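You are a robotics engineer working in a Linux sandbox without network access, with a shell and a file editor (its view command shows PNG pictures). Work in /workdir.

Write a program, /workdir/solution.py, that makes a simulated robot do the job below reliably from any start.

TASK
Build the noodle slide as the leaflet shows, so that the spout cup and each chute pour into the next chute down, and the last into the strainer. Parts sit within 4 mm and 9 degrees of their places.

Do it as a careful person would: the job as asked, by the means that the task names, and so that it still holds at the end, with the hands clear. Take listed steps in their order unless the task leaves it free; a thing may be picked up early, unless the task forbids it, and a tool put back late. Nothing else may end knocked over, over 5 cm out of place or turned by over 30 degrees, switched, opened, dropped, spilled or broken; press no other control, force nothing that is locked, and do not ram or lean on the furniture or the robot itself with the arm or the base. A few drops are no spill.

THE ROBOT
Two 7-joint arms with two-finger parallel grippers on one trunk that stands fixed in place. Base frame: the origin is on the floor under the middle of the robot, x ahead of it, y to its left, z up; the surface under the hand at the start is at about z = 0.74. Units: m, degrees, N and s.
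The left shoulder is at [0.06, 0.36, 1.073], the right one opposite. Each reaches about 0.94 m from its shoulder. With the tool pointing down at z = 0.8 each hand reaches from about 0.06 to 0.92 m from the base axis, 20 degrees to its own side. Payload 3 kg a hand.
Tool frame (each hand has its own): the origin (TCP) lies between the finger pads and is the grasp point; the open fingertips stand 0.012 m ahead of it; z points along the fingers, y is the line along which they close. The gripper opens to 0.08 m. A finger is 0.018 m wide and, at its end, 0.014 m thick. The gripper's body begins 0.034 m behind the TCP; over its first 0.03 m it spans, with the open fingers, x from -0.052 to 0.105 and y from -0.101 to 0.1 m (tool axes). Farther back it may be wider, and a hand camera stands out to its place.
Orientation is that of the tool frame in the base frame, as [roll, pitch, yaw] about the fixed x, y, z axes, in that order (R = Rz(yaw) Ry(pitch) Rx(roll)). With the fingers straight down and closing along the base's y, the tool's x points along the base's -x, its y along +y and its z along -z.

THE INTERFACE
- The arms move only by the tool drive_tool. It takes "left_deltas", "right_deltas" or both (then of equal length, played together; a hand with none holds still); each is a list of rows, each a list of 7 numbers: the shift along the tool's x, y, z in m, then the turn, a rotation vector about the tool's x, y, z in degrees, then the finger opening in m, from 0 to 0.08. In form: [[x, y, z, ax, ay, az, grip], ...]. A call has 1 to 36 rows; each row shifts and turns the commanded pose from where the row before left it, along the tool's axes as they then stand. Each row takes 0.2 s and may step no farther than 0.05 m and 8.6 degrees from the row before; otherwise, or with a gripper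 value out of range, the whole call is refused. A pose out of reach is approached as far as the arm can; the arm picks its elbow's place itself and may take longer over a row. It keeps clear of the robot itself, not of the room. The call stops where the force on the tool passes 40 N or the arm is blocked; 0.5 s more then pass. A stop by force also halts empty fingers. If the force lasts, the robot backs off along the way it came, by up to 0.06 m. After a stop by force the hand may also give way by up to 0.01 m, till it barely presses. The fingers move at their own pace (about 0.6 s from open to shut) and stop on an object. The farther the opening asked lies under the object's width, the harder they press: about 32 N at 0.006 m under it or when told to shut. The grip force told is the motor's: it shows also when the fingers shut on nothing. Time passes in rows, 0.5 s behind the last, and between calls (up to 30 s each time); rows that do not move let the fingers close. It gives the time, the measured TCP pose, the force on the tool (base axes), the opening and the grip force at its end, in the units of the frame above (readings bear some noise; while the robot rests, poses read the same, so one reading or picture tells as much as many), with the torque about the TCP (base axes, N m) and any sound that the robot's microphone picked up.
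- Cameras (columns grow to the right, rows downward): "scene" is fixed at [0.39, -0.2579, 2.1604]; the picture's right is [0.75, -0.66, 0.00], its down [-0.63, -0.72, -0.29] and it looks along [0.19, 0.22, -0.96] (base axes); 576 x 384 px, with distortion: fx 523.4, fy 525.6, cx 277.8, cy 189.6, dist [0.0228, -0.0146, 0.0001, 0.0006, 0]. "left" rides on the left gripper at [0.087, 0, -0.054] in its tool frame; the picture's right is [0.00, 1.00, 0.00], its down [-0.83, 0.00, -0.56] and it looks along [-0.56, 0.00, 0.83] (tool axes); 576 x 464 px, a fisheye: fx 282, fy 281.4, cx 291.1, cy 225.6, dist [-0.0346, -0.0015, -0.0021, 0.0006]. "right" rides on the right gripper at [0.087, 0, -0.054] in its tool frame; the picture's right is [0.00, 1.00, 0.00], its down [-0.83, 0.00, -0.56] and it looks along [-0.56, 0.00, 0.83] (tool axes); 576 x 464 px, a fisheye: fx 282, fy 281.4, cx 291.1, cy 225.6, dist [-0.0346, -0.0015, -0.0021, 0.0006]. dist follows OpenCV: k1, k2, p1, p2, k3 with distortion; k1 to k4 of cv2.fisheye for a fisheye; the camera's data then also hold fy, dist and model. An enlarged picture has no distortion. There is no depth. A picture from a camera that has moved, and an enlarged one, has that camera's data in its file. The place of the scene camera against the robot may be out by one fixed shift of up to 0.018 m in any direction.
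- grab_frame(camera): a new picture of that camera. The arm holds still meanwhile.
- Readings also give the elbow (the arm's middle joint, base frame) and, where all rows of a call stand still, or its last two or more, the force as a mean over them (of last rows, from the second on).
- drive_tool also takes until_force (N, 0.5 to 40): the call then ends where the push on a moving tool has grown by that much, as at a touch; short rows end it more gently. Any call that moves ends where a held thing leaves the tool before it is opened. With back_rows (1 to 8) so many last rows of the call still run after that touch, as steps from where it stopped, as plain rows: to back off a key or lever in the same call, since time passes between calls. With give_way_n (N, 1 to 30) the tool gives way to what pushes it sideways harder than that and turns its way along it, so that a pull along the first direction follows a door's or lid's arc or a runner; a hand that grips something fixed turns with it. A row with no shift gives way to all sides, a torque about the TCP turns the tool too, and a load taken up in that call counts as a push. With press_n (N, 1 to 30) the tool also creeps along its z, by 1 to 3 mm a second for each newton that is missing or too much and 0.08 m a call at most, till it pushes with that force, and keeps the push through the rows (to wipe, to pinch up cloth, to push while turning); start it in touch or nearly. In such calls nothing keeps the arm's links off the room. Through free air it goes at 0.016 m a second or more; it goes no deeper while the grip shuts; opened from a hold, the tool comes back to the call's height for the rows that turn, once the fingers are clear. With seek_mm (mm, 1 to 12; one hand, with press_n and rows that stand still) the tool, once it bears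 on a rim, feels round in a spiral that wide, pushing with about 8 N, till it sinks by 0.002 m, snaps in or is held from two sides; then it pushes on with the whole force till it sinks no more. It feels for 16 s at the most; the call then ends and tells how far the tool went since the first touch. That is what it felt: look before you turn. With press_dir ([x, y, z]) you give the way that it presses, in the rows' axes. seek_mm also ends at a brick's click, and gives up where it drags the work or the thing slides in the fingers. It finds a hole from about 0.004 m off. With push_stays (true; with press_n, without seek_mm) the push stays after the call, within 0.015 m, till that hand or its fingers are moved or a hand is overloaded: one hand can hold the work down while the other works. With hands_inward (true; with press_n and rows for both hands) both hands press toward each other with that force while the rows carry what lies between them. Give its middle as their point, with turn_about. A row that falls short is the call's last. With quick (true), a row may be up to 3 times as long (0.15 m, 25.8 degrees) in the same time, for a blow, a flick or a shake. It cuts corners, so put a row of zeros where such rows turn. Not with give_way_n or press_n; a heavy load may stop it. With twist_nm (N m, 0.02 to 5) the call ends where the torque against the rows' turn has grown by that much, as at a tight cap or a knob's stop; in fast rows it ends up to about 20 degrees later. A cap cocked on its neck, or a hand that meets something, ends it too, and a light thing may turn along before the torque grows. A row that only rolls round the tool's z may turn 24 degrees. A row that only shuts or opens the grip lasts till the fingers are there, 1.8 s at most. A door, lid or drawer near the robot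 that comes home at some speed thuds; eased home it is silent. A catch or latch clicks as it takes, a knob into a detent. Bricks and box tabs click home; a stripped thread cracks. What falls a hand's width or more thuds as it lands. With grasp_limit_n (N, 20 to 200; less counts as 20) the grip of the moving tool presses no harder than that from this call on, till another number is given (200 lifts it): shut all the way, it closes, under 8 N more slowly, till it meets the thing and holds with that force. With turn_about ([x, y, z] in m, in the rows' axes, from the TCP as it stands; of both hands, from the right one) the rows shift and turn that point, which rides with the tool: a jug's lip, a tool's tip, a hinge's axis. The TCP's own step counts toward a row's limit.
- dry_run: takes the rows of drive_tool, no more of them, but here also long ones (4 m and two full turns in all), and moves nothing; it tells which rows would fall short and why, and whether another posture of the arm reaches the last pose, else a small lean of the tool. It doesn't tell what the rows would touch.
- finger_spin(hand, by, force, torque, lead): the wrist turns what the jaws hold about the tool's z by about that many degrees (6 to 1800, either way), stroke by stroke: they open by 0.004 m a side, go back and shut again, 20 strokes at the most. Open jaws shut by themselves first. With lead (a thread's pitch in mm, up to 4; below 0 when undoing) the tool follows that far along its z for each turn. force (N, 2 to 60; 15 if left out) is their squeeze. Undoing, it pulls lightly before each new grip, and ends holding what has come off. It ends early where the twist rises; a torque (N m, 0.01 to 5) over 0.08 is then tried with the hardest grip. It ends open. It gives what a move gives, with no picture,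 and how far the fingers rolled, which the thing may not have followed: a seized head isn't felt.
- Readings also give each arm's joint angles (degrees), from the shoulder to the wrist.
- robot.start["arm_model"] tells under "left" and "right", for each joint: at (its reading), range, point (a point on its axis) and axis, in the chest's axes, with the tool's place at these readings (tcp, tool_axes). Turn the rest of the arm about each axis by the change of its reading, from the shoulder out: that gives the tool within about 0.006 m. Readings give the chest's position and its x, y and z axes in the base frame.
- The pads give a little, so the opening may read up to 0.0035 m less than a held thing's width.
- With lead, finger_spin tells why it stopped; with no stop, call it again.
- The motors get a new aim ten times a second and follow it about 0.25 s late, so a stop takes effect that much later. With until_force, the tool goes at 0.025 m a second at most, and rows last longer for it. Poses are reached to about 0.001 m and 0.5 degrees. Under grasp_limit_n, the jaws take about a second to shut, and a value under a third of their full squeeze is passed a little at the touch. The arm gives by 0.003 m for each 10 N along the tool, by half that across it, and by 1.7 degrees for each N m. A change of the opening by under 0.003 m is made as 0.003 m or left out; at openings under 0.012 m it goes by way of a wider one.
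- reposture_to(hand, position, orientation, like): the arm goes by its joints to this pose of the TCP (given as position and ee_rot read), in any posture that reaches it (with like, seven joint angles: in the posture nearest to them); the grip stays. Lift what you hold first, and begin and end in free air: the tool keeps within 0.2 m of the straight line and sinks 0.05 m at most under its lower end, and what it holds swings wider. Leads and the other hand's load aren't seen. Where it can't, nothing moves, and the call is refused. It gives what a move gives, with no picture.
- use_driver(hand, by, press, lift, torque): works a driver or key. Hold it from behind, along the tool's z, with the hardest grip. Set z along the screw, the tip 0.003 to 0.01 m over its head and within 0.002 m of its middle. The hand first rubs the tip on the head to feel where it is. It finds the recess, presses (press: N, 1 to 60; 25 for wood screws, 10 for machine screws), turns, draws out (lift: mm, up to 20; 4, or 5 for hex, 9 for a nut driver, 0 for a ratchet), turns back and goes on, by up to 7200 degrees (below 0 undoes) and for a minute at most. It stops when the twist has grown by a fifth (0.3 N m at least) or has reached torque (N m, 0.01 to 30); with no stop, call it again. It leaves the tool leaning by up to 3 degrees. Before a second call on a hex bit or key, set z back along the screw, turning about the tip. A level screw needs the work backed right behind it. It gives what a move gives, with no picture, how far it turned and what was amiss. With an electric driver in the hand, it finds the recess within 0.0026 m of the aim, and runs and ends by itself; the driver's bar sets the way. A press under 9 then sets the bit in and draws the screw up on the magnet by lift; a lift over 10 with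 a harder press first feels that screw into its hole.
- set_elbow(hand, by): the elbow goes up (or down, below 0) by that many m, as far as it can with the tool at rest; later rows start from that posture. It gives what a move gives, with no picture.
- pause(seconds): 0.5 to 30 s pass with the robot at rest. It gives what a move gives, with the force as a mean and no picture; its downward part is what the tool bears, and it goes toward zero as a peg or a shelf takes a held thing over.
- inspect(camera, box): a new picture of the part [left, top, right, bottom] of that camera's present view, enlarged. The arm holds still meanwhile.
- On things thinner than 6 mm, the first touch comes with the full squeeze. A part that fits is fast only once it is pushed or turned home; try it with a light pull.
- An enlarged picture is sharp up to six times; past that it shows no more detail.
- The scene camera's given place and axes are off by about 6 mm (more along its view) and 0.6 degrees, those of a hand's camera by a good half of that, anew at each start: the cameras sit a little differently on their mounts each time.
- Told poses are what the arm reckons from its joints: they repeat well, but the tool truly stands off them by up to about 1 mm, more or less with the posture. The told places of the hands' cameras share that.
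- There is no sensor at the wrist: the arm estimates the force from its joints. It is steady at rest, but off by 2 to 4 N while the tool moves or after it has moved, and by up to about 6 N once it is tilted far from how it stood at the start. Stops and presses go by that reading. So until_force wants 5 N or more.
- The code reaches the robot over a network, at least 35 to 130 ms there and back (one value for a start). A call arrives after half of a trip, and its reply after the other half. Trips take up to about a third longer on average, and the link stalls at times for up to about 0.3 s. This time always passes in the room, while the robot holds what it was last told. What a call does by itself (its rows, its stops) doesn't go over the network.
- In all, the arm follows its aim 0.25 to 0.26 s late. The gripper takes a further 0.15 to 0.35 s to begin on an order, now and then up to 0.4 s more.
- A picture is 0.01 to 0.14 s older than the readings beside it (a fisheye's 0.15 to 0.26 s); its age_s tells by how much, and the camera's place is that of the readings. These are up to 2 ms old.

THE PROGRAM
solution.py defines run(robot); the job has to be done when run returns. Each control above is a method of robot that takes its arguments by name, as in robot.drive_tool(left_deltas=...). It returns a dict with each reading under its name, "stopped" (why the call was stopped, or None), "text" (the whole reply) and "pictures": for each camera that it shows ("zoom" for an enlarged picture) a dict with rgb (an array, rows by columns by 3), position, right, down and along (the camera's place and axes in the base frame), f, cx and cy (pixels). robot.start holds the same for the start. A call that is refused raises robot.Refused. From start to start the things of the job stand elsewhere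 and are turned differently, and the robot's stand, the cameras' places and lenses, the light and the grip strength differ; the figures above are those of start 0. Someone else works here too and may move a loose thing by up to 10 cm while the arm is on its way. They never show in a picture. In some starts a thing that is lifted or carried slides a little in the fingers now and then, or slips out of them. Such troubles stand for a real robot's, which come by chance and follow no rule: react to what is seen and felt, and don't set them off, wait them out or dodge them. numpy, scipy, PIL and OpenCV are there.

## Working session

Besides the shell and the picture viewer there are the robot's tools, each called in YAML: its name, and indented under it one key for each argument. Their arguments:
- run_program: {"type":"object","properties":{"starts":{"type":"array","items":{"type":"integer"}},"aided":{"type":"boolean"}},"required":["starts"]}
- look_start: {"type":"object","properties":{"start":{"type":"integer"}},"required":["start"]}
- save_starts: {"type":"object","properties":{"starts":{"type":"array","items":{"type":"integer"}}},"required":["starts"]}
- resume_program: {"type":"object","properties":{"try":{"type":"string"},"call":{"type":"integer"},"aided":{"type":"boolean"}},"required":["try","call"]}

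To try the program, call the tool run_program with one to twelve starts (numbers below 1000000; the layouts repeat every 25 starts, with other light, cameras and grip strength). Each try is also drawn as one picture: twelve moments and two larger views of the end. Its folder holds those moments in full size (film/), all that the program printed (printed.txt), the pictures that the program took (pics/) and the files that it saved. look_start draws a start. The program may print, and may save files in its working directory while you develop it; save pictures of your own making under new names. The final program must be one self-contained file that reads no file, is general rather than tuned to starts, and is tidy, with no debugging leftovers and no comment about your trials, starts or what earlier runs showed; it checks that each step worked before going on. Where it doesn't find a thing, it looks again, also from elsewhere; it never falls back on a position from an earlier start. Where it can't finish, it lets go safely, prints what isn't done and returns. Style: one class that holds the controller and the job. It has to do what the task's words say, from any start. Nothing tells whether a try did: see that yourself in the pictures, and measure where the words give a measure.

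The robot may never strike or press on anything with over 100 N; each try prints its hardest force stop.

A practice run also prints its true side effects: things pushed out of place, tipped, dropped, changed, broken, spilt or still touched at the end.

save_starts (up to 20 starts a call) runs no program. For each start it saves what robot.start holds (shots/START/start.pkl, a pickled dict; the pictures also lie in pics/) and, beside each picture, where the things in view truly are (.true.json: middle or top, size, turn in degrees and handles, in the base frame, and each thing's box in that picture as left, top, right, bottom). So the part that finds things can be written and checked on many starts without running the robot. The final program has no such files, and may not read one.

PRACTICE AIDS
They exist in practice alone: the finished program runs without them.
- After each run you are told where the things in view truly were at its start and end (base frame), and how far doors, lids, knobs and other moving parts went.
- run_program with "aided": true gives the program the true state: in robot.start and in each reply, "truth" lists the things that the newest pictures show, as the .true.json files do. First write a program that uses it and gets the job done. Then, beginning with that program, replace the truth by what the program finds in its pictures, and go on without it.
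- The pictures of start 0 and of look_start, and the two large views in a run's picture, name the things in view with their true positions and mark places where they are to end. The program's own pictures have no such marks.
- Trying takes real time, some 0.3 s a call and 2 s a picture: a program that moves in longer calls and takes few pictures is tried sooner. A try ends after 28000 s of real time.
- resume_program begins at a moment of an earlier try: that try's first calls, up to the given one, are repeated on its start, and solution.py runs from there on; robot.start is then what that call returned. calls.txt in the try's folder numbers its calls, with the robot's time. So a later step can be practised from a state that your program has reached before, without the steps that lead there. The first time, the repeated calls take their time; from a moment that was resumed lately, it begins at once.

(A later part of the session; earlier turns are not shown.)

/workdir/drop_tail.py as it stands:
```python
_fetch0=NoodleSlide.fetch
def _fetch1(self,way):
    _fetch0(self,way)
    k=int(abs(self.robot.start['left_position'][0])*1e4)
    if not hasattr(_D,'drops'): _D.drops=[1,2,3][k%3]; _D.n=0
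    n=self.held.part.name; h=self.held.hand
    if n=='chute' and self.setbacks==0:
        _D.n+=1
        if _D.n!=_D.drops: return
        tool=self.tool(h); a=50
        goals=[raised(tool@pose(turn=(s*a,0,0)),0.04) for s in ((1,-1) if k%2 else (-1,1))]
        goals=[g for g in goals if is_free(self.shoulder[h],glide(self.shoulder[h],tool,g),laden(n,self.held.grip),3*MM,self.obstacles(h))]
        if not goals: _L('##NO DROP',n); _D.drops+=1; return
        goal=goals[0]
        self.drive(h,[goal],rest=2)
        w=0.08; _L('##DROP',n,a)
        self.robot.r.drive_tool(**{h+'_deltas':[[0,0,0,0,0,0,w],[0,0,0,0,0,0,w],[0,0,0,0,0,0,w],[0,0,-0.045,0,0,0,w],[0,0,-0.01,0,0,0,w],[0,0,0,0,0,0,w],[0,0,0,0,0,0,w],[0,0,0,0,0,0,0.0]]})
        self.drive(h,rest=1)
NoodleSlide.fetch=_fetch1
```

View /workdir/runs/069_start3031/film.png

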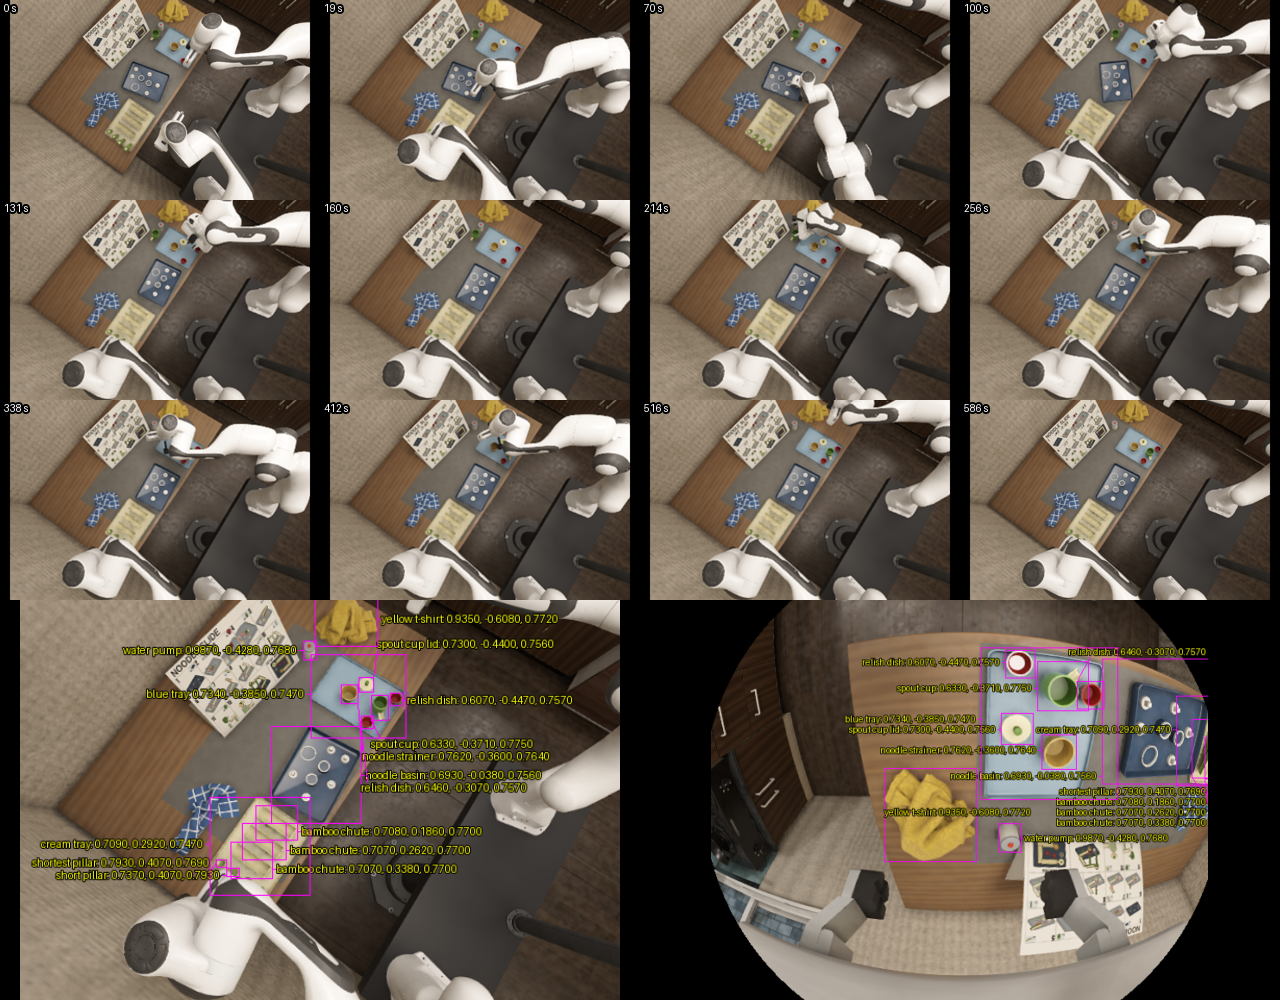

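```bash
cd /workdir && cat runs/069_start3031/calls.txt | cut -c1-200 | head -80; ls runs/069_start3031/pics | head -80; wc -l src/*.py; cat mk.sh
```

```text
1 1.9 s drive_tool
2 4.0 s drive_tool
3 6.8 s drive_tool
4 6.8 s grab_frame
5 9.7 s drive_tool
6 9.7 s grab_frame
7 12.8 s drive_tool
8 12.8 s grab_frame
9 18.8 s drive_tool
10 18.8 s grab_frame
11 21.9 s drive_tool
12 24.7 s drive_tool
13 24.7 s grab_frame
14 27.6 s drive_tool
15 27.6 s grab_frame
16 30.7 s drive_tool
17 30.7 s grab_frame
18 33.8 s drive_tool
19 33.8 s grab_frame
20 62.2 s drive_tool
21 65.8 s drive_tool
22 67.1 s set_elbow
23 67.2 s grab_frame
24 70.2 s drive_tool
25 71.6 s drive_tool
26 74.9 s drive_tool
27 85.1 s drive_tool
28 87.0 s drive_tool
29 93.1 s drive_tool
30 96.7 s drive_tool
31 96.7 s grab_frame
32 100.4 s drive_tool
33 100.4 s grab_frame
34 104.2 s drive_tool
35 104.3 s grab_frame
36 108.7 s drive_tool
37 109.7 s set_elbow
38 109.8 s grab_frame
39 112.9 s drive_tool
40 114.2 s drive_tool
41 115.0 s drive_tool
42 122.0 s drive_tool
43 124.0 s drive_tool
44 127.2 s drive_tool
45 127.2 s grab_frame
46 131.3 s drive_tool
47 131.3 s grab_frame
48 135.2 s drive_tool
49 135.2 s grab_frame
50 142.2 s drive_tool
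51 146.4 s drive_tool
52 147.4 s set_elbow
53 147.5 s grab_frame
54 150.6 s drive_tool
55 151.9 s drive_tool
56 154.1 s drive_tool
57 156.0 s drive_tool
58 160.2 s drive_tool
59 163.8 s drive_tool
60 163.9 s grab_frame
61 167.9 s drive_tool
62 167.9 s grab_frame
63 171.8 s drive_tool
64 171.8 s grab_frame
65 183.1 s drive_tool
66 187.0 s drive_tool
67 187.1 s grab_frame
68 194.2 s drive_tool
69 194.3 s grab_frame
70 198.1 s drive_tool
71 198.2 s grab_frame
72 213.9 s drive_tool
73 214.8 s drive_tool
74 214.9 s grab_frame
75 218.4 s drive_tool
76 220.2 s drive_tool
77 221.2 s drive_tool
78 226.4 s drive_tool
79 227.6 s set_elbow
80 227.7 s grab_frame
000_left.json
000_left.png
000_right.json
000_right.png
000_scene.json
000_scene.png
005_right.json
005_right.png
007_right.json
007_right.png
010_right.json
010_right.png
013_right.json
013_right.png
017_left.json
017_left.png
019_left.json
019_left.png
022_left.json
022_left.png
024_left.json
024_left.png
029_left.json
029_left.png
040_right.json
040_right.png
043_right.json
043_right.png
045_right.json
045_right.png
049_right.json
049_right.png
058_right.json
058_right.png
061_right.json
061_right.png
063_right.json
063_right.png
068_left.json
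068_left.png
077_right.json
077_right.png
079_right.json
079_right.png
082_right.json
082_right.png
086_right.json
086_right.png
089_right.json
089_right.png
091_right.json
091_right.png
095_right.json
095_right.png
102_right.json
102_right.png
108_right.json
108_right.png
110_right.json
110_right.png
113_right.json
113_right.png
115_right.json
115_right.png
117_right.json
117_right.png
120_right.json
120_right.png
122_right.json
122_right.png
124_right.json
124_right.png
127_right.json
127_right.png
129_right.json
129_right.png
131_right.json
131_right.png
133_right.json
133_right.png
   26 src/00_head.py
  253 src/10_geometry.py
  144 src/20_kit.py
  181 src/30_arm.py
  399 src/40_vision.py
  813 src/50_job.py
 1816 total
#!/bin/bash
cd /workdir
if [ "$1" = final ]; then cat src/*.py > solution.py; else cat src/*.py dev_tail.py $2 > solution.py; fi
python3 -c "import ast;ast.parse(open('/workdir/solution.py').read())" && wc -l solution.py
[ "$1" = drop ] && cat drop_tail.py >> solution.py
exit 0
```

```bash
cd /workdir && cat src/00_head.py src/20_kit.py src/30_arm.py
```

```text
"""Builds the noodle slide with two arms, in the order of its leaflet.

Every thing is a model made of a few solids. The hand cameras find each model by its colours
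and measure it by its edges; the same solids keep the hands clear of whatever stands about.
Lengths are in m and angles in degrees, except in the models, which are given in mm.
"""
from functools import lru_cache, partial
from itertools import islice
from types import SimpleNamespace as Record

import cv2
import numpy as np
from scipy.optimize import least_squares
from scipy.spatial.transform import Rotation

MM = 0.001
UP = np.array([0.0, 0.0, 1.0])
HANDS = ("right", "left")
OTHER, SIDE = {"right": "left", "left": "right"}, {"right": -1, "left": 1}
TABLE_HEIGHT = 0.74
TRAY_FLOOR = 4 * MM
WIDE_OPEN = 0.08
HOVER = 50 * MM
AZIMUTH_STEP = 15




# ---------------------------------------------------------------- the kit

WIGGLE = (0, 4, -4, 0)


def cylinder(radius, low, high, colour=None, **more):
    return solid([(0, low), (radius, low), (radius, high), (0, high)], colour, **more)


def peg(place, colour):
    return solid([(0, 0), (6.1, 0), (6.1, 12), (4.4, 15), (0, 15)], colour, place, form="square")


def gutter(outline, height, slope):
    """A half pipe of bamboo that falls along +x."""
    colours = tuple("green" if side == 1 else "cream" for side in range(len(outline)))
    lying = pose(turn=(0, slope, 0)) @ pose(turn=(0, 0, 90)) @ pose(turn=(90, 0, 0))
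    return solid(outline, colours, (0, 0, height), turn_of(lying), "half")


def tray(size, colour):
    outline = [(0, 0), (12, 0), (12, 14), (9, 14), (9, 4), (0, 4)]
    return [solid(outline, colour, core=np.array(size) / 2 - 12)]


def hold(tips, width, period=0, cost=0.0, along=0, short=0, turn=(0, 0, 0), pinch=False):
    """How fingers take a part, in mm and degrees.

    Their tips are at this height and so far along its x, or stop short of there. They close along its y after the
    turn, or along a line that is whole periods on from there (0: any line). To pinch a thin wall they have to come
    in along their own length, and they then can't twist the part into its seat.
    """
    return Record(tips=pose(np.array([along, 0, tips]) * MM, turn), width=width * MM, period=period, cost=cost,
                  short=short * MM, pinch=pinch)


def kind(solids, period, twists=(0,), depth=0.0, marked=False, holds=(), falls=(), fallen_holds=()):
    """A kind of thing.

    It looks the same again after a turn by its period (0: any turn). Of a marked kind only the last solid shows the
    turn: a peg, or a spout along its x. It sinks into its seat by its depth, at one of its twists, and topples by
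    one of its falls; lying, it may have other holds than standing.
    """
    return Record(solids=solids, period=period, twists=twists, depth=depth, marked=marked, holds=holds, falls=falls,
                  fallen_holds=fallen_holds or holds, spouted=marked and period == 360)


def toppled(angle, roll):
    """The fall of a round part backward, after which it rolls about its axis."""
    return turn_of(pose(turn=(0, -angle, 0)) @ upright(yaw=roll))


def pillar(height):
    solids = [cylinder(13.05, 0.4, height, "green"), peg((0, 0, height), "cream")]
    return kind(solids, period=90, twists=WIGGLE, depth=15 * MM, marked=True, falls=[(0, 90, 0)],
                holds=[hold(height + 2, 12, 90), hold(height - 19, 26, cost=2)],
                fallen_holds=[hold(share * height - 14, 26, cost=short / 2, short=short)
                              for share in (0.6, 0.9) for short in (6, 13)])


PEGS = {"pump": (-110.15, 3.95), "shortest pillar": (38.0, -75.0), "short pillar": (89.9, 8.05),
        "tall pillar": (4.9, 65.95), "tallest pillar": (-105.1, 65.85)}
PILLARS = {"shortest pillar": 35, "short pillar": 84, "tall pillar": 133, "tallest pillar": 170}
STRAINER_RING = (-58.05, -64.1)
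DISH_RINGS = ((-38.05, 11.9), (26.0, -4.05))
BASIN_HALF, BASIN_WALL = np.array([150.0, 110.0]), 3

BASIN = [
    solid([(0, 0), (15, 0), (15, 32), (12, 32), (12, 6), (0, 6)], "navy", core=BASIN_HALF - 15, drawn=False),
    solid([(24.5, 6.5), (28.4, 6.5), (28.7, 12.4), (25.6, 12.4)], "white", (*STRAINER_RING, 0)),
    *(solid([(0, 6.2), (15.8, 6.2), (15.2, 12.4), (0, 12.4)], "white", (*spot, 0)) for spot in PEGS.values()),
    *(peg((*spot, 12.4), "white") for spot in PEGS.values()),
    *(solid([(17.2, 24.3), (20.7, 24.3), (21, 30.5), (17.9, 30.5)], "white", (*spot, 0)) for spot in DISH_RINGS),
    *(cylinder(20.7, 6, 24.3, "navy", place=(*spot, 0), drawn=False) for spot in DISH_RINGS)]
CHUTE = [
    gutter([(0, -75), (22.9, -75), (22.9, 75.3), (19.9, 75.3), (19.9, -71.8), (0, -71.8)], 43, 8),
    cylinder(15.2, 0, 19, "green", drawn=False)]
SPOUT_CUP = [
    solid([(0, 0.3), (16.8, 0.3), (16.8, 18), (26.8, 22), (27, 62.4), (23.8, 62.4), (24, 24.3), (0, 24.3)],
          "green"),
    gutter([(6.6, 27), (8, 27), (8, 52.8), (6.6, 52.8)], 41.1, 7)]
STRAINER = [solid([(0, 0.5), (22.7, 0.5), (23.7, 9.7), (31.1, 40.4), (28.3, 40.4), (21, 4.3), (0, 4.3)], "yellow")]
DISH = [solid([(0, 0), (15.2, 0), (16.2, 8.1), (22.1, 26), (19.3, 26), (13.5, 4), (0, 4)], "red")]
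PUMP = [solid([(0, 0.4), (22, 0.4), (22.3, 46.3), (22.4, 51.4), (0, 51.4)], "white"), cylinder(6.9, 51.4, 54.9, "red")]
LID = [solid([(0, 0), (23, 0), (23, 7.1), (27.9, 7.1), (27.9, 11), (0, 11)], "cream"),
       solid([(0, 11), (6.6, 11), (7.7, 24.1), (0, 24.1)], "green")]
OPEN_PADS = [block((-9.2, 40.3, -5.5), (9.2, 49.1, 9.2), "dark"), block((-9.2, -49.1, -5.5), (9.2, -40.3, 9.2), "dark")]
CHUTE_HOLDS = [
    *(hold(30 - 0.14 * along, 46, 180, abs(along) / 15, along) for along in range(-45, 46, 15)),
    hold(38.9, 3.2, 180, cost=10, along=-74.7, turn=turn_of(pose(turn=(0, 8, 0)) @ upright(yaw=90)), pinch=True)]

KINDS = {
    "open pads": kind(OPEN_PADS, period=180),
    "basin": kind(BASIN, period=360),
    "blue tray": kind(tray((300, 220), "blue"), period=180),
    "cream tray": kind(tray((230, 300), "cream"), period=180),
    "leaflet": kind([block((-2, -210, -8), (2, 210, 274), "paper", (0, 20, 0))], period=360),
    **{name: pillar(height) for name, height in PILLARS.items()},
    "chute": kind(CHUTE, period=360, twists=WIGGLE, depth=15 * MM, holds=CHUTE_HOLDS,
                  falls=[(0, -26, 0), (20, -25, 0), (-20, -25, 0), (76, -2, 0), (-76, -2, 0)],
                  fallen_holds=[*CHUTE_HOLDS, hold(-6, 30.4, 180, cost=10, short=6, turn=(0, 0, 90))]),
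    "spout cup": kind(SPOUT_CUP, period=360, twists=WIGGLE, depth=15 * MM, marked=True,
                      falls=[toppled(angle, roll) for angle in (62, 90) for roll in (0, -113, 113)],
                      holds=[hold(44, 54), hold(40, 54, cost=4, short=8)]),
    "strainer": kind(STRAINER, period=0, depth=6 * MM, falls=[(0, 78, 0)], holds=[hold(28, 62)]),
    "dish": kind(DISH, period=0, depth=6 * MM, falls=[(0, 75, 0)], holds=[hold(14, 43)]),
    "pump": kind(PUMP, period=0, twists=range(0, 91, 5), depth=15 * MM, falls=[(0, 90, 0)],
                 holds=[hold(24, 44.5), hold(28, 44.5, cost=2), hold(28, 44.5, cost=4, short=8)]),
    "lid": kind(LID, period=0, depth=7 * MM, holds=[hold(12.7, 15)]),
}


def seat(spot, height, yaw=0.0):
    return upright(np.array([*spot, height]) * MM, yaw)


def on_pillar(name, yaw, above=0.0):
    return seat(PEGS[name], 12 + PILLARS[name] + above, yaw)


# The leaflet's steps: which kind of part goes where, in the basin's frame.
STEPS = [
    ("pump", seat(PEGS["pump"], 12)),
    ("strainer", seat(STRAINER_RING, 6)),
    ("dish", seat(DISH_RINGS[0], 24)),
    ("dish", seat(DISH_RINGS[1], 24)),
    ("shortest pillar", seat(PEGS["shortest pillar"], 12)),
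    ("chute", on_pillar("shortest pillar", 180)),
    ("short pillar", seat(PEGS["short pillar"], 12)),
    ("chute", on_pillar("short pillar", -90)),
    ("tall pillar", seat(PEGS["tall pillar"], 12)),
    ("chute", on_pillar("tall pillar", 0)),
    ("tallest pillar", seat(PEGS["tallest pillar"], 12)),
    ("spout cup", on_pillar("tallest pillar", 0)),
    ("lid", on_pillar("tallest pillar", 0, above=55.2)),
]
# The table stands in a corner: a wall runs along its left side, beyond the cream tray.
WALL = [block((-300, 0, 0), (1400, 100, 2000))]
WALL_BEYOND_TRAY, NEAREST_WALL = 0.31, 0.53
# The table's top from a little before its near edge, which the trays stand close to.
TABLE = [block((-15, -1000, -60), (900, 1000, 0))]
TRAY_FROM_EDGE, NEAREST_EDGE = 0.015, 0.465


# ---------------------------------------------------------------- the arms

UPPER_ARM, FOREARM, ELBOW_OFFSET, WRIST_OFFSET, HAND_LENGTH = 0.316, 0.384, 0.0825, 0.088, 0.207
FINGER_BALL = 2 * MM
CAMERA = pose((0.0866, 0, -0.054), (0, -34.2, 0))
PARKED_ARM = [block((-700, -125, -25), (125, 125, 500))]


def balls_over(solids, spacing):
    """Balls (x, y, z, radius) that cover the solids' surface."""
    points = surface(solids, spacing)[0]
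    return np.column_stack([points, np.full(len(points), spacing / 2)])


def balls_along(start, end, radius, count):
    return np.column_stack([np.linspace(start, end, count), np.full(count, radius)])


def moved(balls, poses):
    """The balls at each of the poses, in one list."""
    points = apply(poses, balls[:, :3]).reshape(-1, 3)
    return np.column_stack([points, np.resize(balls[:, 3], len(points))])


FINGER = balls_over([block((-9, 0, -8), (9, 14.5, 12)), block((-9, 2, -16), (9, 20, -8)),
                     block((-10, 4, -34), (10, 26, -16))], 2 * FINGER_BALL)
PALM = np.vstack([
    balls_over([block((-18, -101, -60), (18, 101, -35)), block((-29, -101, -110), (29, 101, -60))], 9 * MM),
    balls_over([block((-52, -18, -81), (-29, 18, -45)), block((81, -12, -78), (105, 12, -54), turn=(0, -34, 0))],
               6 * MM),
    balls_along((0.03, 0, -0.094), (0.083, 0, -0.075), 0.012, 7),
    balls_along((0, 0, -0.135), (0, 0, -0.27), 0.05, 6),
    balls_along((0, 0.04, -0.13), (0, 0.07, -0.13), 0.028, 3)])


def hand_balls(*openings):
    finger = np.vstack([FINGER + [0, opening / 2, 0, 0] for opening in openings])
    return np.vstack([PALM, finger, finger * [1, -1, 1, 1]])


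def angle_about(axis, first, second):
    return np.degrees(np.arctan2(dot(np.cross(first, second), axis), dot(first, second)))


def posture(shoulder, tools):
    """The arm with its elbow up at these tool poses: joint angles, wrist and elbow."""
    upper, lower = np.hypot(UPPER_ARM, ELBOW_OFFSET), np.hypot(FOREARM, ELBOW_OFFSET)
    along = tools[..., :3, 2]
    flange = place_of(tools) - HAND_LENGTH * along - shoulder
    forearm = unit(unit(flange) - 0.6 * UP)
    for _ in range(8):
        offset = unit(forearm - dot(forearm, along)[..., None] * along)
        wrist = flange - WRIST_OFFSET * offset
        span, outward = length(wrist), unit(wrist * [1, 1, 0])
        rise = np.arcsin(wrist[..., 2] / span)
        lift = rise + np.arccos(np.clip((upper ** 2 + span ** 2 - lower ** 2) / (2 * upper * span), -1, 1))
        drop = rise - np.arccos(np.clip((lower ** 2 + span ** 2 - upper ** 2) / (2 * lower * span), -1, 1))
        upper_slope = lift + np.arctan2(ELBOW_OFFSET, UPPER_ARM)
        lower_slope = drop - np.arctan2(ELBOW_OFFSET, FOREARM)
        forearm = np.cos(lower_slope)[..., None] * outward + np.sin(lower_slope)[..., None] * UP
    side = -np.sign(shoulder[1])
    joints = np.stack([
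        side * np.degrees(np.arctan2(outward[..., 1], outward[..., 0])),
        90 - np.degrees(upper_slope),
        np.zeros_like(span),
        np.degrees(upper_slope - lower_slope),
        side * angle_about(forearm, np.cross(UP, outward), unit(np.cross(forearm, along))),
        np.degrees(np.arccos(np.clip(dot(forearm, along), -1, 1))),
        wrap(side * angle_about(along, -offset, tools[..., :3, 0]) + 45) - 45], -1)
    elbow = upper * (np.cos(lift)[..., None] * outward + np.sin(lift)[..., None] * UP)
    return Record(joints=joints, wrist=shoulder + wrist, elbow=shoulder + elbow, hinge=unit(np.cross(forearm, along)))


def strain(joints):
    """How awkward the joint angles are: 0 at ease, infinite where they aren't safely in reach."""
    easy = np.array([(-80, 80), (-70, 75), (-1, 1), (65, 155), (-60, 60), (30, 140), (-150, 70)])
    limit = np.array([(-150, 150), (-90, 92), (-2, 2), (38, 168), (-130, 130), (18, 168), (-200, 110)])
    share = ((joints[..., None] - easy) / (limit - easy)).max(-1).clip(0)
    return np.where(share.max(-1) > 1, np.inf, share ** 2 @ [1, 1, 1, 6, 2, 3, 1.5])


def arm_balls(arm):
    """Balls over the forearm, which is wide along the wrist's hinge."""
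    middles = arm.wrist + np.linspace(0, 1, 8)[:, None, None] * (arm.elbow - arm.wrist)
    points = np.vstack([middles, middles[:3] + 0.065 * arm.hinge, middles[:3] - 0.065 * arm.hinge]).reshape(-1, 3)
    return np.column_stack([points, np.full(len(points), 0.07)])


def is_free(shoulder, tools, balls, margin, bodies):
    """Whether the arm reaches the tool poses, with the balls that ride on it clear of the bodies by the margin."""
    arm = posture(shoulder, tools)
    return (np.isfinite(strain(arm.joints)).all()
            and not touches(np.vstack([moved(balls + [0, 0, 0, margin], tools), arm_balls(arm)]), bodies))


def glide(shoulder, start, end, stride=0.047):
    """Tool poses on the way from start to end; the hand turns about the upright the way that its wrist allows."""
    joints = posture(shoulder, np.array([start, end])).joints
    wrist_turn = -np.sign(shoulder[1]) * np.diff(joints[:, 0] - joints[:, 6])[0]
    spin = wrist_turn + wrap(heading_of(end) - heading_of(start) - wrist_turn)
    swing, shift = turn_of(upright(yaw=-spin) @ end @ inverse(start)), place_of(end) - place_of(start)
    count = int(max(length(shift), np.radians(abs(spin) + length(swing)) * 0.33) / stride) + 1
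    shares = np.arange(1, count + 1) / count
    poses = upright(yaw=spin * shares) @ pose(turn=np.outer(shares, swing)) @ start
    poses[:, :3, 3] = place_of(start) + np.outer(shares, shift)
    return poses


def drawn_in(shoulder, at, radius, height, plumb):
    """The tool pose at no less than this height, no farther out than the radius and, if asked, pointing down."""
    out = (place_of(at) - shoulder) * [1, 1, 0]
    at = pointing(place_of(at), heading_of(at)) if plumb else at
    return pose(-unit(out) * max(length(out) - radius, 0) + UP * max(height - at[2, 3], 0)) @ at


def route(shoulder, start, goal, balls, bodies, lowest=0.0):
    """Corners of a free way to the goal: up, across and down, as low as may be. None if there is none."""
    leaving = 1 * MM if is_free(shoulder, start[None], balls, 2 * MM, bodies) else -1.5 * MM
    for height in np.arange(max(min(start[2, 3], goal[2, 3]), lowest), 1.3, 0.025):
        for radius, plumb in ((1.0, False), (0.76, False), (0.64, False), (0.74, True)):
            corners = [start, *(drawn_in(shoulder, at, radius, height, plumb) for at in (start, goal)), goal]
            if all(is_free(shoulder, glide(shoulder, *corners[leg:leg + 2], 0.015), balls, margin, bodies)
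                   for leg, margin in ((1, 12 * MM), (0, leaving), (2, 1 * MM))):
                return [at for before, at in zip(corners, corners[1:-1]) if not np.allclose(at, before)] + [goal]
    return None


def above(tool, height=HOVER):
    """The pose from which open fingers come down to this one without moving along the line on which they close."""
    return pose(height * unit(UP - tool[2, 1] * tool[:3, 1])) @ tool


def entry(grip):
    """The tool's pose on a part where it leaves the way from above."""
    return grip.tool @ pose(-25 * MM * grip.pinch * UP)


def laden(name, grip):
    """Balls over a hand that holds a part, in the tool's frame."""
    return np.vstack([hand_balls(grip.width), moved(outline_balls(name), inverse(grip.tool))])


@lru_cache(maxsize=None)
def outline_balls(name):
    return balls_over(KINDS[name].solids, 5 * MM)


@lru_cache(maxsize=None)
def grips_of(name, fallen=False):
    """All ways to grip a kind: the tool's pose in its frame, its width there, the opening to come by, and a cost.

    A round part can turn in the fingers, so a spout had best point to the camera's side.
    """
    grips, own = [], placed(KINDS[name].solids, pose())
    for way in KINDS[name].fallen_holds if fallen else KINDS[name].holds:
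        azimuths = np.arange(0, 360, way.period or (5 if fallen else AZIMUTH_STEP))
        balls = hand_balls(way.width + 12 * MM) if fallen else PALM
        for tilt in range(-105, 106, 15) if fallen else range(-50, 51, 10):
            rise = 12 * MM * np.cos(np.radians(tilt)) + 9 * MM * np.sin(np.radians(abs(tilt)))
            for tool in way.tips @ pointing(rise * UP, azimuths, tilt) @ pose(-way.short * UP):
                cost = way.cost + (tilt / (25 if tilt > 0 else 45)) ** 2
                cost += 3 * ramp(tool[0, 0], 0.45, 0.15) * (KINDS[name].spouted and not fallen)
                if not touches(moved(balls, tool), own):
                    grips += [Record(tool=tool, pinch=way.pinch, width=way.width, opening=way.width + 2 * gap,
                                     cost=cost + extra) for gap, extra in ((9 * MM, 0), (4 * MM, 2))]
    return grips


def grips_at(name, at):
    """The grips that come from above and close nearly level, for a kind at this pose."""
    grips = grips_of(name, has_fallen(at))
    _, slopes, sinks = (at @ [grip.tool for grip in grips])[:, 2, :3].T
    level = abs(slopes) <= abs(slopes).min() + 0.15
    return [grip for grip, fit in zip(grips, level & (sinks < 0)) if fit]


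def fitting_turns(name, at):
    """The poses in which a kind fits the same place."""
    return at @ upright(yaw=np.arange(0, 360, KINDS[name].period or AZIMUTH_STEP))
```

```bash
cd /workdir && sed -n 1,420p src/50_job.py
```

```text
# ---------------------------------------------------------------- the job

DETOUR_EFFORT, BLIND_EFFORT = 5.0, 4.0
LIKE_ENOUGH = 0.2
ELBOW_ROOM = 0.13
OVER_ALL_PARTS = TABLE_HEIGHT + 0.24
# A wall twists out of a weak pinch; to turn the basin, the fingers stand askew across it like a fork.
FORK_ANGLE, FORK_PLAY, WALL_OPENING = 45, 12 * MM, 22 * MM
# A hand waits far enough out that its elbow stays ahead of its shoulder, and can't swing out against the wall.
PARKING, BEYOND_TRAY = (0.68, 0.37, 1.12), 0.15
# Poses of the left hand as (x, y, z, yaw, tilt); the right hand's are their mirror images.
LOOKOUTS = ((0.62, 0.36, 1.02, -50, 5), (0.56, 0.2, 1.04, 0, 0), (0.6, 0.02, 1.0, 55, 10))
TABLE_SPOTS = [(0.72, 0.0), (0.72, -0.33), (0.72, 0.33)]


class NoodleSlide:
    """The controller and the job. Whatever doesn't work raises RuntimeError, and is taken up anew.

    Each thing has a pose, which is None while it is missing, and once it is built in, a seat on the basin.
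    """

    def __init__(self, robot):
        start = robot.start
        self.robot, self.reading = robot, start
        self.shoulder = {hand: np.add(start["chest position"], start["arm_model"][hand]["point"][0]) for hand in HANDS}
        self.mount = {hand: inverse(self.tool(hand)) @ camera_of(start["pictures"][hand]) for hand in HANDS}
        self.opening = dict.fromkeys(HANDS, WIDE_OPEN)
        self.white = {}
        largest_first = sorted((name for name, _ in STEPS), key=lambda name: -model(name).size)
        self.things = [Record(name=name, pose=None, seat=None, last_seen=None, alarms=0, shifts=0)
                       for name in ["basin", "blue tray", "cream tray", "leaflet", *largest_first]]
        self.basin, self.leaflet = self.things[0], self.things[3]
        self.trays, self.parts = self.things[1:3], self.things[4:]
        self.held, self.hemmed_in = None, []
        self.slide_in_doubt = False
        self.setbacks, self.chance = 0, np.random.default_rng(0)

    # ------------------------------------------------------------ what stands where

    def known(self, things, but=()):
        return [thing for thing in things if thing.pose is not None and not any(thing is other for other in but)]

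    def solids(self, but=()):
        """The solids of all things that are known and in no hand."""
        things = self.known(self.things, [*but, self.held and self.held.part])
        return [body for thing in things for body in placed(KINDS[thing.name].solids, thing.pose)]

    def obstacles(self, hand, but=()):
        """All that a hand has to keep clear of, while the other one is parked."""
        wall = max([NEAREST_WALL] + [tray.pose[1, 3] + WALL_BEYOND_TRAY for tray in self.known(self.trays)])
        parked = self.parking(OTHER[hand])
        bodies = placed(TABLE, pose((self.table_edge(), 0, TABLE_HEIGHT))) + placed(WALL, pose((0, wall, 0)))
        bodies += placed(PARKED_ARM, pose(place_of(parked)))
        if self.held and self.held.hand != hand:
            bodies += placed(KINDS[self.held.part.name].solids, parked @ inverse(self.held.grip.tool))
        return self.solids(but) + bodies

    def table_edge(self):
        return min((near_side(tray.name, tray.pose) - TRAY_FROM_EDGE for tray in self.known(self.trays)),
                   default=NEAREST_EDGE)

    def parking(self, hand):
        x, y, z = PARKING
        y = max([y] + [SIDE[hand] * tray.pose[1, 3] + BEYOND_TRAY for tray in self.known(self.trays)])
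        return pointing((x, SIDE[hand] * y, z))

    def built(self):
        """The parts that are built in, highest first."""
        return sorted((part for part in self.parts if part.seat is not None), key=lambda part: -part.seat[2, 3])

    def top_of_tower(self, seat):
        """The highest part that is built over the same peg or ring as the seat, if there is one."""
        return next((part for part in self.built() if np.allclose(part.seat[:2, 3], seat[:2, 3])), None)

    def open_steps(self):
        return [(name, seat) for name, seat in STEPS
                if not any(np.allclose(place_of(part.seat), place_of(seat)) for part in self.built())]

    def note_basin(self, at):
        """Notes where the basin stands, and with it all that is built on it."""
        self.basin.pose = upright((*place_of(at)[:2], TABLE_HEIGHT), yaw_of(at))
        for part in self.built():
            part.pose = self.basin.pose @ part.seat

    @staticmethod
    def note_missing(thing):
        thing.last_seen, thing.pose, thing.seat = thing.pose, None, None

    @staticmethod
    def is_over(vessel, spots):
        return (abs(apply(inverse(vessel.pose), spots))[:, :2] < KINDS[vessel.name].solids[0].high[:2]).all(1)

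    def is_in_basin(self, at):
        return self.basin.pose is not None and self.is_over(self.basin, place_of(at))[0]

    def floor_under(self, spots):
        """The height at which a part would stand on each spot."""
        heights = np.full(len(spots), TABLE_HEIGHT)
        for thing in self.known([self.basin, *self.trays]):
            heights[self.is_over(thing, spots)] += KINDS[thing.name].solids[0].outline[-1, 1]
        return heights

    def grounded(self, thing, at):
        """The pose of a part that stands loose outside the basin, at the height of the floor; any other as it is."""
        if not KINDS[thing.name].holds or has_fallen(at) or self.is_in_basin(at):
            return at
        return raised(at, self.floor_under(place_of(at)[None])[0] - at[2, 3])

    # ------------------------------------------------------------ moving

    def tool(self, hand):
        at = pose(self.reading[hand + "_position"])
        at[:3, :3] = Rotation.from_euler("xyz", self.reading[hand + "_ee_rot"], degrees=True).as_matrix()
        return at

    def gap(self, hand):
        return self.reading[hand + "_gripper_width"]

    def is_empty(self, hand, width):
        """Whether the fingers have shut too far to have a thing of this width between them."""
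        return self.gap(hand) < max(width - 6 * MM, width / 3)

    def command(self, control, **arguments):
        """Gives the robot one order, and follows the held part by the readings."""
        try:
            self.reading = control(**arguments)
        except self.robot.Refused as refusal:
            raise RuntimeError(f"the robot refused: {refusal}") from refusal
        if self.held:
            hand, part, grip = self.held.hand, self.held.part, self.held.grip
            part.pose = self.tool(hand) @ inverse(grip.tool)
            if self.is_empty(hand, grip.width) or "left the tool" in (self.reading["stopped"] or ""):
                self.note_missing(part)
                self.let_go(hand, grip.opening)
                raise RuntimeError(f"the {part.name} slipped out of the fingers")

    def drive(self, hand, poses=(), opening=None, rest=0, **options):
        """Sets the fingers, leads the tool through the poses and lets it rest. Tells why it stopped, if it did."""
        track = [self.tool(hand)]
        if opening is not None:
            self.opening[hand] = float(min(opening, WIDE_OPEN))
            track.append(track[0])
        for index, at in enumerate(poses):
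            track += [*track[-1:] * (index > 0), *glide(self.shoulder[hand], track[-1], at)]
        track = np.array(track + track[-1:] * rest)
        rows = np.column_stack([step_between(track[:-1], track[1:]), np.full(len(track) - 1, self.opening[hand])])
        for first in range(0, len(rows), 36):
            self.command(self.robot.drive_tool, **{hand + "_deltas": rows[first:first + 36].tolist()}, **options)
            if self.reading["stopped"]:
                break
        return self.reading["stopped"]

    def move(self, hand, *poses, opening=None, rest=2):
        """Drives through free air and makes sure that the tool gets there."""
        for _ in range(2):
            stopped = self.drive(hand, poses, opening, rest)
            if stopped:
                self.rise(hand)
                raise RuntimeError(f"the {hand} hand was stopped: {stopped}")
            poses, opening = poses[-1:], None
            miss = step_between(self.tool(hand), poses[0])
            if length(miss[:3]) < 5 * MM and length(miss[3:]) < 2:
                return
        raise RuntimeError(f"the {hand} hand fell short")

    def rise(self, hand):
        """Frees a hand that may be hemmed in."""
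        if self.tool(hand)[2, 3] < PARKING[2]:
            self.drive(hand, [raised(self.tool(hand), HOVER)], until_force=8)

    def raise_elbow(self, hand):
        """Keeps the forearm where the planning takes it to be."""
        if length(self.reading[hand + "_elbow"] - posture(self.shoulder[hand], self.tool(hand)).elbow) > 0.045:
            self.command(self.robot.set_elbow, hand=hand, by=0.1)

    def way_to(self, hand, goal):
        """Corners of a free way for the tool, if there is one; at need it leads by the parking place."""
        holding = self.held and self.held.hand == hand
        balls = laden(self.held.part.name, self.held.grip) if holding else hand_balls(self.opening[hand])
        lowest = OVER_ALL_PARTS if any(part.pose is None for part in self.parts) else 0.0
        way = partial(route, self.shoulder[hand], balls=balls, bodies=self.obstacles(hand), lowest=lowest)
        direct, parking = way(self.tool(hand), goal), self.parking(hand)
        legs = [direct] if direct else [way(self.tool(hand), parking), way(parking, goal)]
        return all(legs) and sum(legs, [])

    def go(self, hand, goal):
        corners = self.way_to(hand, goal)
        if not corners:
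            self.rise(hand)
            if self.held and self.held.hand == hand:
                self.put_aside()
            raise RuntimeError(f"the {hand} hand has no free way")
        self.move(hand, *corners)

    def park(self, hand):
        if not is_near(self.tool(hand), self.parking(hand)):
            self.go(hand, self.parking(hand))

    def come_forward(self):
        """Takes the hands from where they start, above all things but maybe close to a wall, straight to parking."""
        for hand in HANDS:
            self.move(hand, self.parking(hand))
            self.raise_elbow(hand)

    # ------------------------------------------------------------ finding

    def look(self, hand):
        """A view from the hand's camera, less the hand itself."""
        picture, tool = self.robot.grab_frame(camera=hand)["pictures"][hand], self.tool(hand)
        rgb, lens, slopes = picture["rgb"], lens_of(picture), gradients(picture["rgb"])
        view = Record(hand=hand, tool=tool, camera=tool @ self.mount[hand], lens=lens, spread={}, gradients=slopes,
                      colours=colour_maps(rgb, self.white.setdefault(hand, white_of(rgb))), edges=edge_maps(*slopes),
                      free=lens_circle(lens, rgb.shape[:2]))
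        return without(view, moved(hand_balls(self.gap(hand)), tool))

    def past_load(self, view):
        """The view less what the held part covers."""
        return without(view, moved(outline_balls(self.held.part.name), self.held.part.pose)) if self.held else view

    def whims(self, *shape):
        """Extra efforts by chance, so that what has failed is next tried in another way."""
        return self.chance.uniform(0, min(self.setbacks, 4), shape)

    def look_about(self, spot, count, hands=HANDS):
        """Views of a spot from above and from different sides."""
        tools = pointing((0, 0, 0), np.arange(0, 360, 15)[:, None], np.array([-25, -10, 5, 20])).reshape(-1, 4, 4)
        cameras = tools @ CAMERA
        sights = cameras[:, :3, 2]
        tools[:, :3, 3] = spot + sights * ((0.22 + cameras[:, 2, 3]) / sights[:, 2])[:, None] - place_of(cameras)
        efforts = np.array([strain(posture(self.shoulder[hand], tools).joints) for hand in hands])
        solids = self.solids()
        efforts += [hidden(spot[None] + 0.03 * UP, eye, solids)[0] * 5 for eye in place_of(tools @ CAMERA)]
        efforts += 4 * ramp(tools[:, 0, 3], 0.6, 0.5) + self.whims(*efforts.shape)
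        efforts += [[6 * bool(self.held and self.held.hand == hand)] for hand in hands]
        views = []
        while len(views) < count and np.isfinite(efforts).any():
            side, index = np.unravel_index(np.argmin(efforts), efforts.shape)
            hand, efforts[side, index] = hands[side], np.inf
            self.park(OTHER[hand])
            corners = self.way_to(hand, tools[index])
            if corners:
                self.move(hand, *corners)
                views.append(self.past_load(self.look(hand)))
                efforts += 4 * ramp(dot(sights, sights[index]), 0.75, 1.0) + 0.5
                efforts[side] -= 0.5
        return views

    def guesses(self, thing, views, but, lost):
        """Likely poses of a missing thing, by what the known things leave unexplained in the views."""
        name, step = thing.name, float(np.clip(model(thing.name).size / 20, 5 * MM, 20 * MM))
        spots = np.stack(np.meshgrid(np.arange(0.48, 1.15, step), np.arange(-0.8, 0.8, step), TABLE_HEIGHT), -1)
        spots = spots.reshape(-1, 3)
        if KINDS[name].holds:
            spots[:, 2] = self.floor_under(spots)
        for other in self.known(self.parts + [self.leaflet] * lost, [*but, self.held and self.held.part]):
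            spots = spots[length(spots - place_of(other.pose)) > 0.02]
            views = [without(view, moved(outline_balls(other.name), other.pose)) for view in views]
        rests = [pose(), *(at_rest(name, fall) for fall in KINDS[name].falls if lost)]
        return [at for rest in rests for at in search(name, rest, spots, step, views)]

    def stood_up(self, name, at):
        """The two poses in which a kind stands with its middle, and its length, where they are at this pose."""
        spot = middle_of(name, at)
        spot[2] = self.floor_under(spot[None])[0]
        return upright(spot, yaw_of(at) + np.array([0, 180])) @ pose(model(name).middle * [-1, -1, 0])

    def find(self, thing, views):
        """Searches the views for a missing thing, and tells if it is found.

        A part that has got lost may have fallen over or gone far, but more likely it has done neither. Its two ends
        may look much alike.
        """
        def credit(fit):
            if any(length(place_of(fit.pose - twin.pose)) < 0.02 for twin in twins):
                return 0.0
            strayed = length((place_of(fit.pose) - place_of(thing.last_seen))[:2]) if lost else 0
            return fit.likeness * (1 - 0.2 * (lean_of(fit.pose) > 2) - 0.4 * ramp(strayed, 0.15, 0.25))

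        name, lost = thing.name, thing.last_seen is not None and thing is not self.basin
        twins = [part for part in self.known(self.parts) if part.name == name]
        carried = self.built() if thing is self.basin else []
        others = self.solids(carried)
        guesses = self.guesses(thing, views, carried, lost)
        fits = [examine(name, self.grounded(thing, at), views, others) for at in guesses]
        if lost:
            for at in [thing.last_seen, *(fit.pose for fit in sorted(fits, key=credit)[-2:])]:
                fits += [examine(name, standing, views, others) for standing in self.stood_up(name, at)]
            if self.is_in_basin(thing.last_seen):
                fits.append(best_fit(name, thing.last_seen, views[:3], others, SEATED_PLAYS))
            fits.append(examine(name, max(fits, key=credit).pose @ upright(yaw=180), views, others))
        if fits and max(map(credit, fits)) > LIKE_ENOUGH:
            thing.pose = self.grounded(thing, max(fits, key=credit).pose)
        return thing.pose is not None

    def look_for(self, thing):
        """Looks for a thing round where it was last seen, then all over the table. It may be caught on a held part."""
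        views, spots = [], [] if thing.last_seen is None else [place_of(thing.last_seen)[:2]]
        for spot in spots + TABLE_SPOTS:
            views += self.look_about(np.array([*spot, TABLE_HEIGHT + max(model(thing.name).middle[2], 0.02)]), 2)
            if self.find(thing, views):
                return
        self.put_aside()
        raise RuntimeError(f"the {thing.name} isn't to be seen")

    def calibrate(self, views):
        """Finds how the cameras sit on their mounts: each must see its own open pads, and all the same basin."""
        def unpacked(values):
            *mounts, basin = nudged(given, values.reshape(3, 6) * [MM, MM, MM, 1, 1, 1])
            return dict(zip(HANDS, mounts)), basin

        def misfits(values):
            mounts, basin = unpacked(values)
            steps = [step_between(basin if name == "basin" else view.tool, view.tool @ mounts[view.hand] @ at)
                     for (name, view), at in zip(sightings, seen)]
            return np.concatenate([*map(np.dot, weights, steps),
                                   values / ([5, 5, 5, 0.5, 0.5, 0.5] * 2 + [50, 50, 0.5, 0.02, 0.02, 50])])

        given = np.array([*self.mount.values(), self.basin.pose])
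        sightings = [("open pads", view) for view in views]
        sightings += [("basin", view) for view in views if in_sight(view, model("basin").points, given[2]).mean() > 0.6]
        for play in ((8, 8, 6, 0.7, 0.7, 2), (3, 3, 3, 0.7, 0.7, 0.7), (3, 3, 3, 0.7, 0.7, 0.7)):
            seen, weights = [], []
            for name, view in sightings:
                expected, scatter = (self.basin.pose, 0.6 * MM) if name == "basin" else (view.tool, 0.2 * MM)
                found = measure(name, expected, [view if name == "basin" else unmasked(view)], [], play, expected)
                seen.append(inverse(view.camera) @ found.pose)
                weights.append(inverse(np.linalg.cholesky(found.doubt / 4 + np.diag([scatter] * 3 + [0.04] * 3) ** 2)))
            self.mount, basin = unpacked(least_squares(misfits, np.zeros(18), loss="soft_l1").x)
            self.note_basin(basin)
            for view in views:
                view.camera = view.tool @ self.mount[view.hand]

    def survey(self):
        """Looks over the table with both cameras, and finds what they show."""
        views = []
        for hand in HANDS:
            self.park(OTHER[hand])
            for x, y, z, yaw, tilt in LOOKOUTS:
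                self.go(hand, pointing((x, SIDE[hand] * y, z), SIDE[hand] * yaw, tilt))
                views.append(self.look(hand))
            if self.basin.pose is None and not self.find(self.basin, views):
                self.look_for(self.basin)
            views += self.look_about(place_of(self.basin.pose) + 0.02 * UP, 1, (hand,))
        self.note_basin(self.basin.pose)
        self.calibrate(views)
        for thing in self.things[1:]:
            self.find(thing, views)

    # ------------------------------------------------------------ checking

    def raise_alarm(self, part):
        """Has a part looked for that a view doesn't show; views that keep missing it are taken for poor ones."""
        part.alarms += 1
        if part.alarms < 4:
            if part.seat is None:
                self.note_missing(part)
            else:
                self.slide_in_doubt = True
            raise RuntimeError(f"the {part.name} isn't where it was")

    def watch(self, view):
        """Makes sure that no part near the hand has left its place."""
        for part in self.known(self.parts, [self.held and self.held.part]):
            if is_gone(part.name, part.pose, view, self.solids([part])):
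                self.raise_alarm(part)

    def measure_basin(self, views):
        """The basin's pose as the views show it, if they show enough of it."""
        found = best_fit("basin", self.basin.pose, views, self.solids([self.basin]), BASIN_PLAYS)
        return found.pose if found.likeness > LIKE_ENOUGH else self.basin.pose

    def check_loose(self, part, view):
        """Measures a loose part anew."""
        found = examine(part.name, part.pose, [view], self.solids([part]))
        if found.likeness < LIKE_ENOUGH / 2:
            self.raise_alarm(part)
        else:
            part.pose = self.grounded(part, found.pose)

    def check_held(self, view):
        """Measures how the held part sits in the fingers. It lies in their shade, so only its edges decide."""
        part, others = self.held.part, self.solids()
        if self.is_blind(raised(part.pose, [-HOVER]), [self.held.grip]).any():
            return
        fits = [measure(part.name, part.pose, [view], others, play, view.tool) for play in HELD_PLAYS]
        found = fits[np.argmax([fit.in_edges / 1.1 ** index for index, fit in enumerate(fits)])]
        part.pose = trued_by_spout(part.name, found.pose, [view], others)
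        self.held.grip.tool = inverse(part.pose) @ view.tool

    def measure_seated(self, part, views, plays=SEATED_PLAYS):
        """A built part as the views show it: whether it shows at all, and whether it may be taken to sit right."""
        middle, others = upright(middle_of(part.name, part.pose)), self.solids([part])
        found = best_fit(part.name, part.pose, views, others, plays)
        at = trued_by_spout(part.name, found.pose, views, others)
        miss = abs(step_between(middle, at @ inverse(part.pose) @ middle))
        in_place = length(miss[:2]) < 5 * MM and miss[2] < 3.5 * MM and lean_of(at) < 6.5
        in_line = miss[5] < 7.5 or not KINDS[part.name].period
        shown = found.likeness > 0.75 * LIKE_ENOUGH
        return Record(pose=at, shown=shown, sits_right=in_place and in_line if shown else found.share < 0.5)

    def check_seated(self, part, view):
        """Makes sure that a built part sits in its place."""
        if not self.measure_seated(part, [view]).sits_right:
            self.raise_alarm(part)

    def check_slide(self):
        """Looks the slide over from several sides: the top of each tower tells whether it stands right."""
        views = self.look_about(place_of(self.basin.pose) + 0.08 * UP, 3)
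        if not views:
            raise RuntimeError("no hand gets to look at the slide")
        tops = [part for part in self.built() if part is self.top_of_tower(part.seat)]
        fits = [measure(thing.name, thing.pose, views, self.solids([thing]), BASIN_PLAYS[1])
                for thing in (self.basin, *tops)]
        if np.median([fit.likeness for fit in fits]) < 0.75 * LIKE_ENOUGH:
            self.note_missing(self.basin)
            if not self.find(self.basin, views):
                self.look_for(self.basin)
        self.note_basin(self.basin.pose)
```

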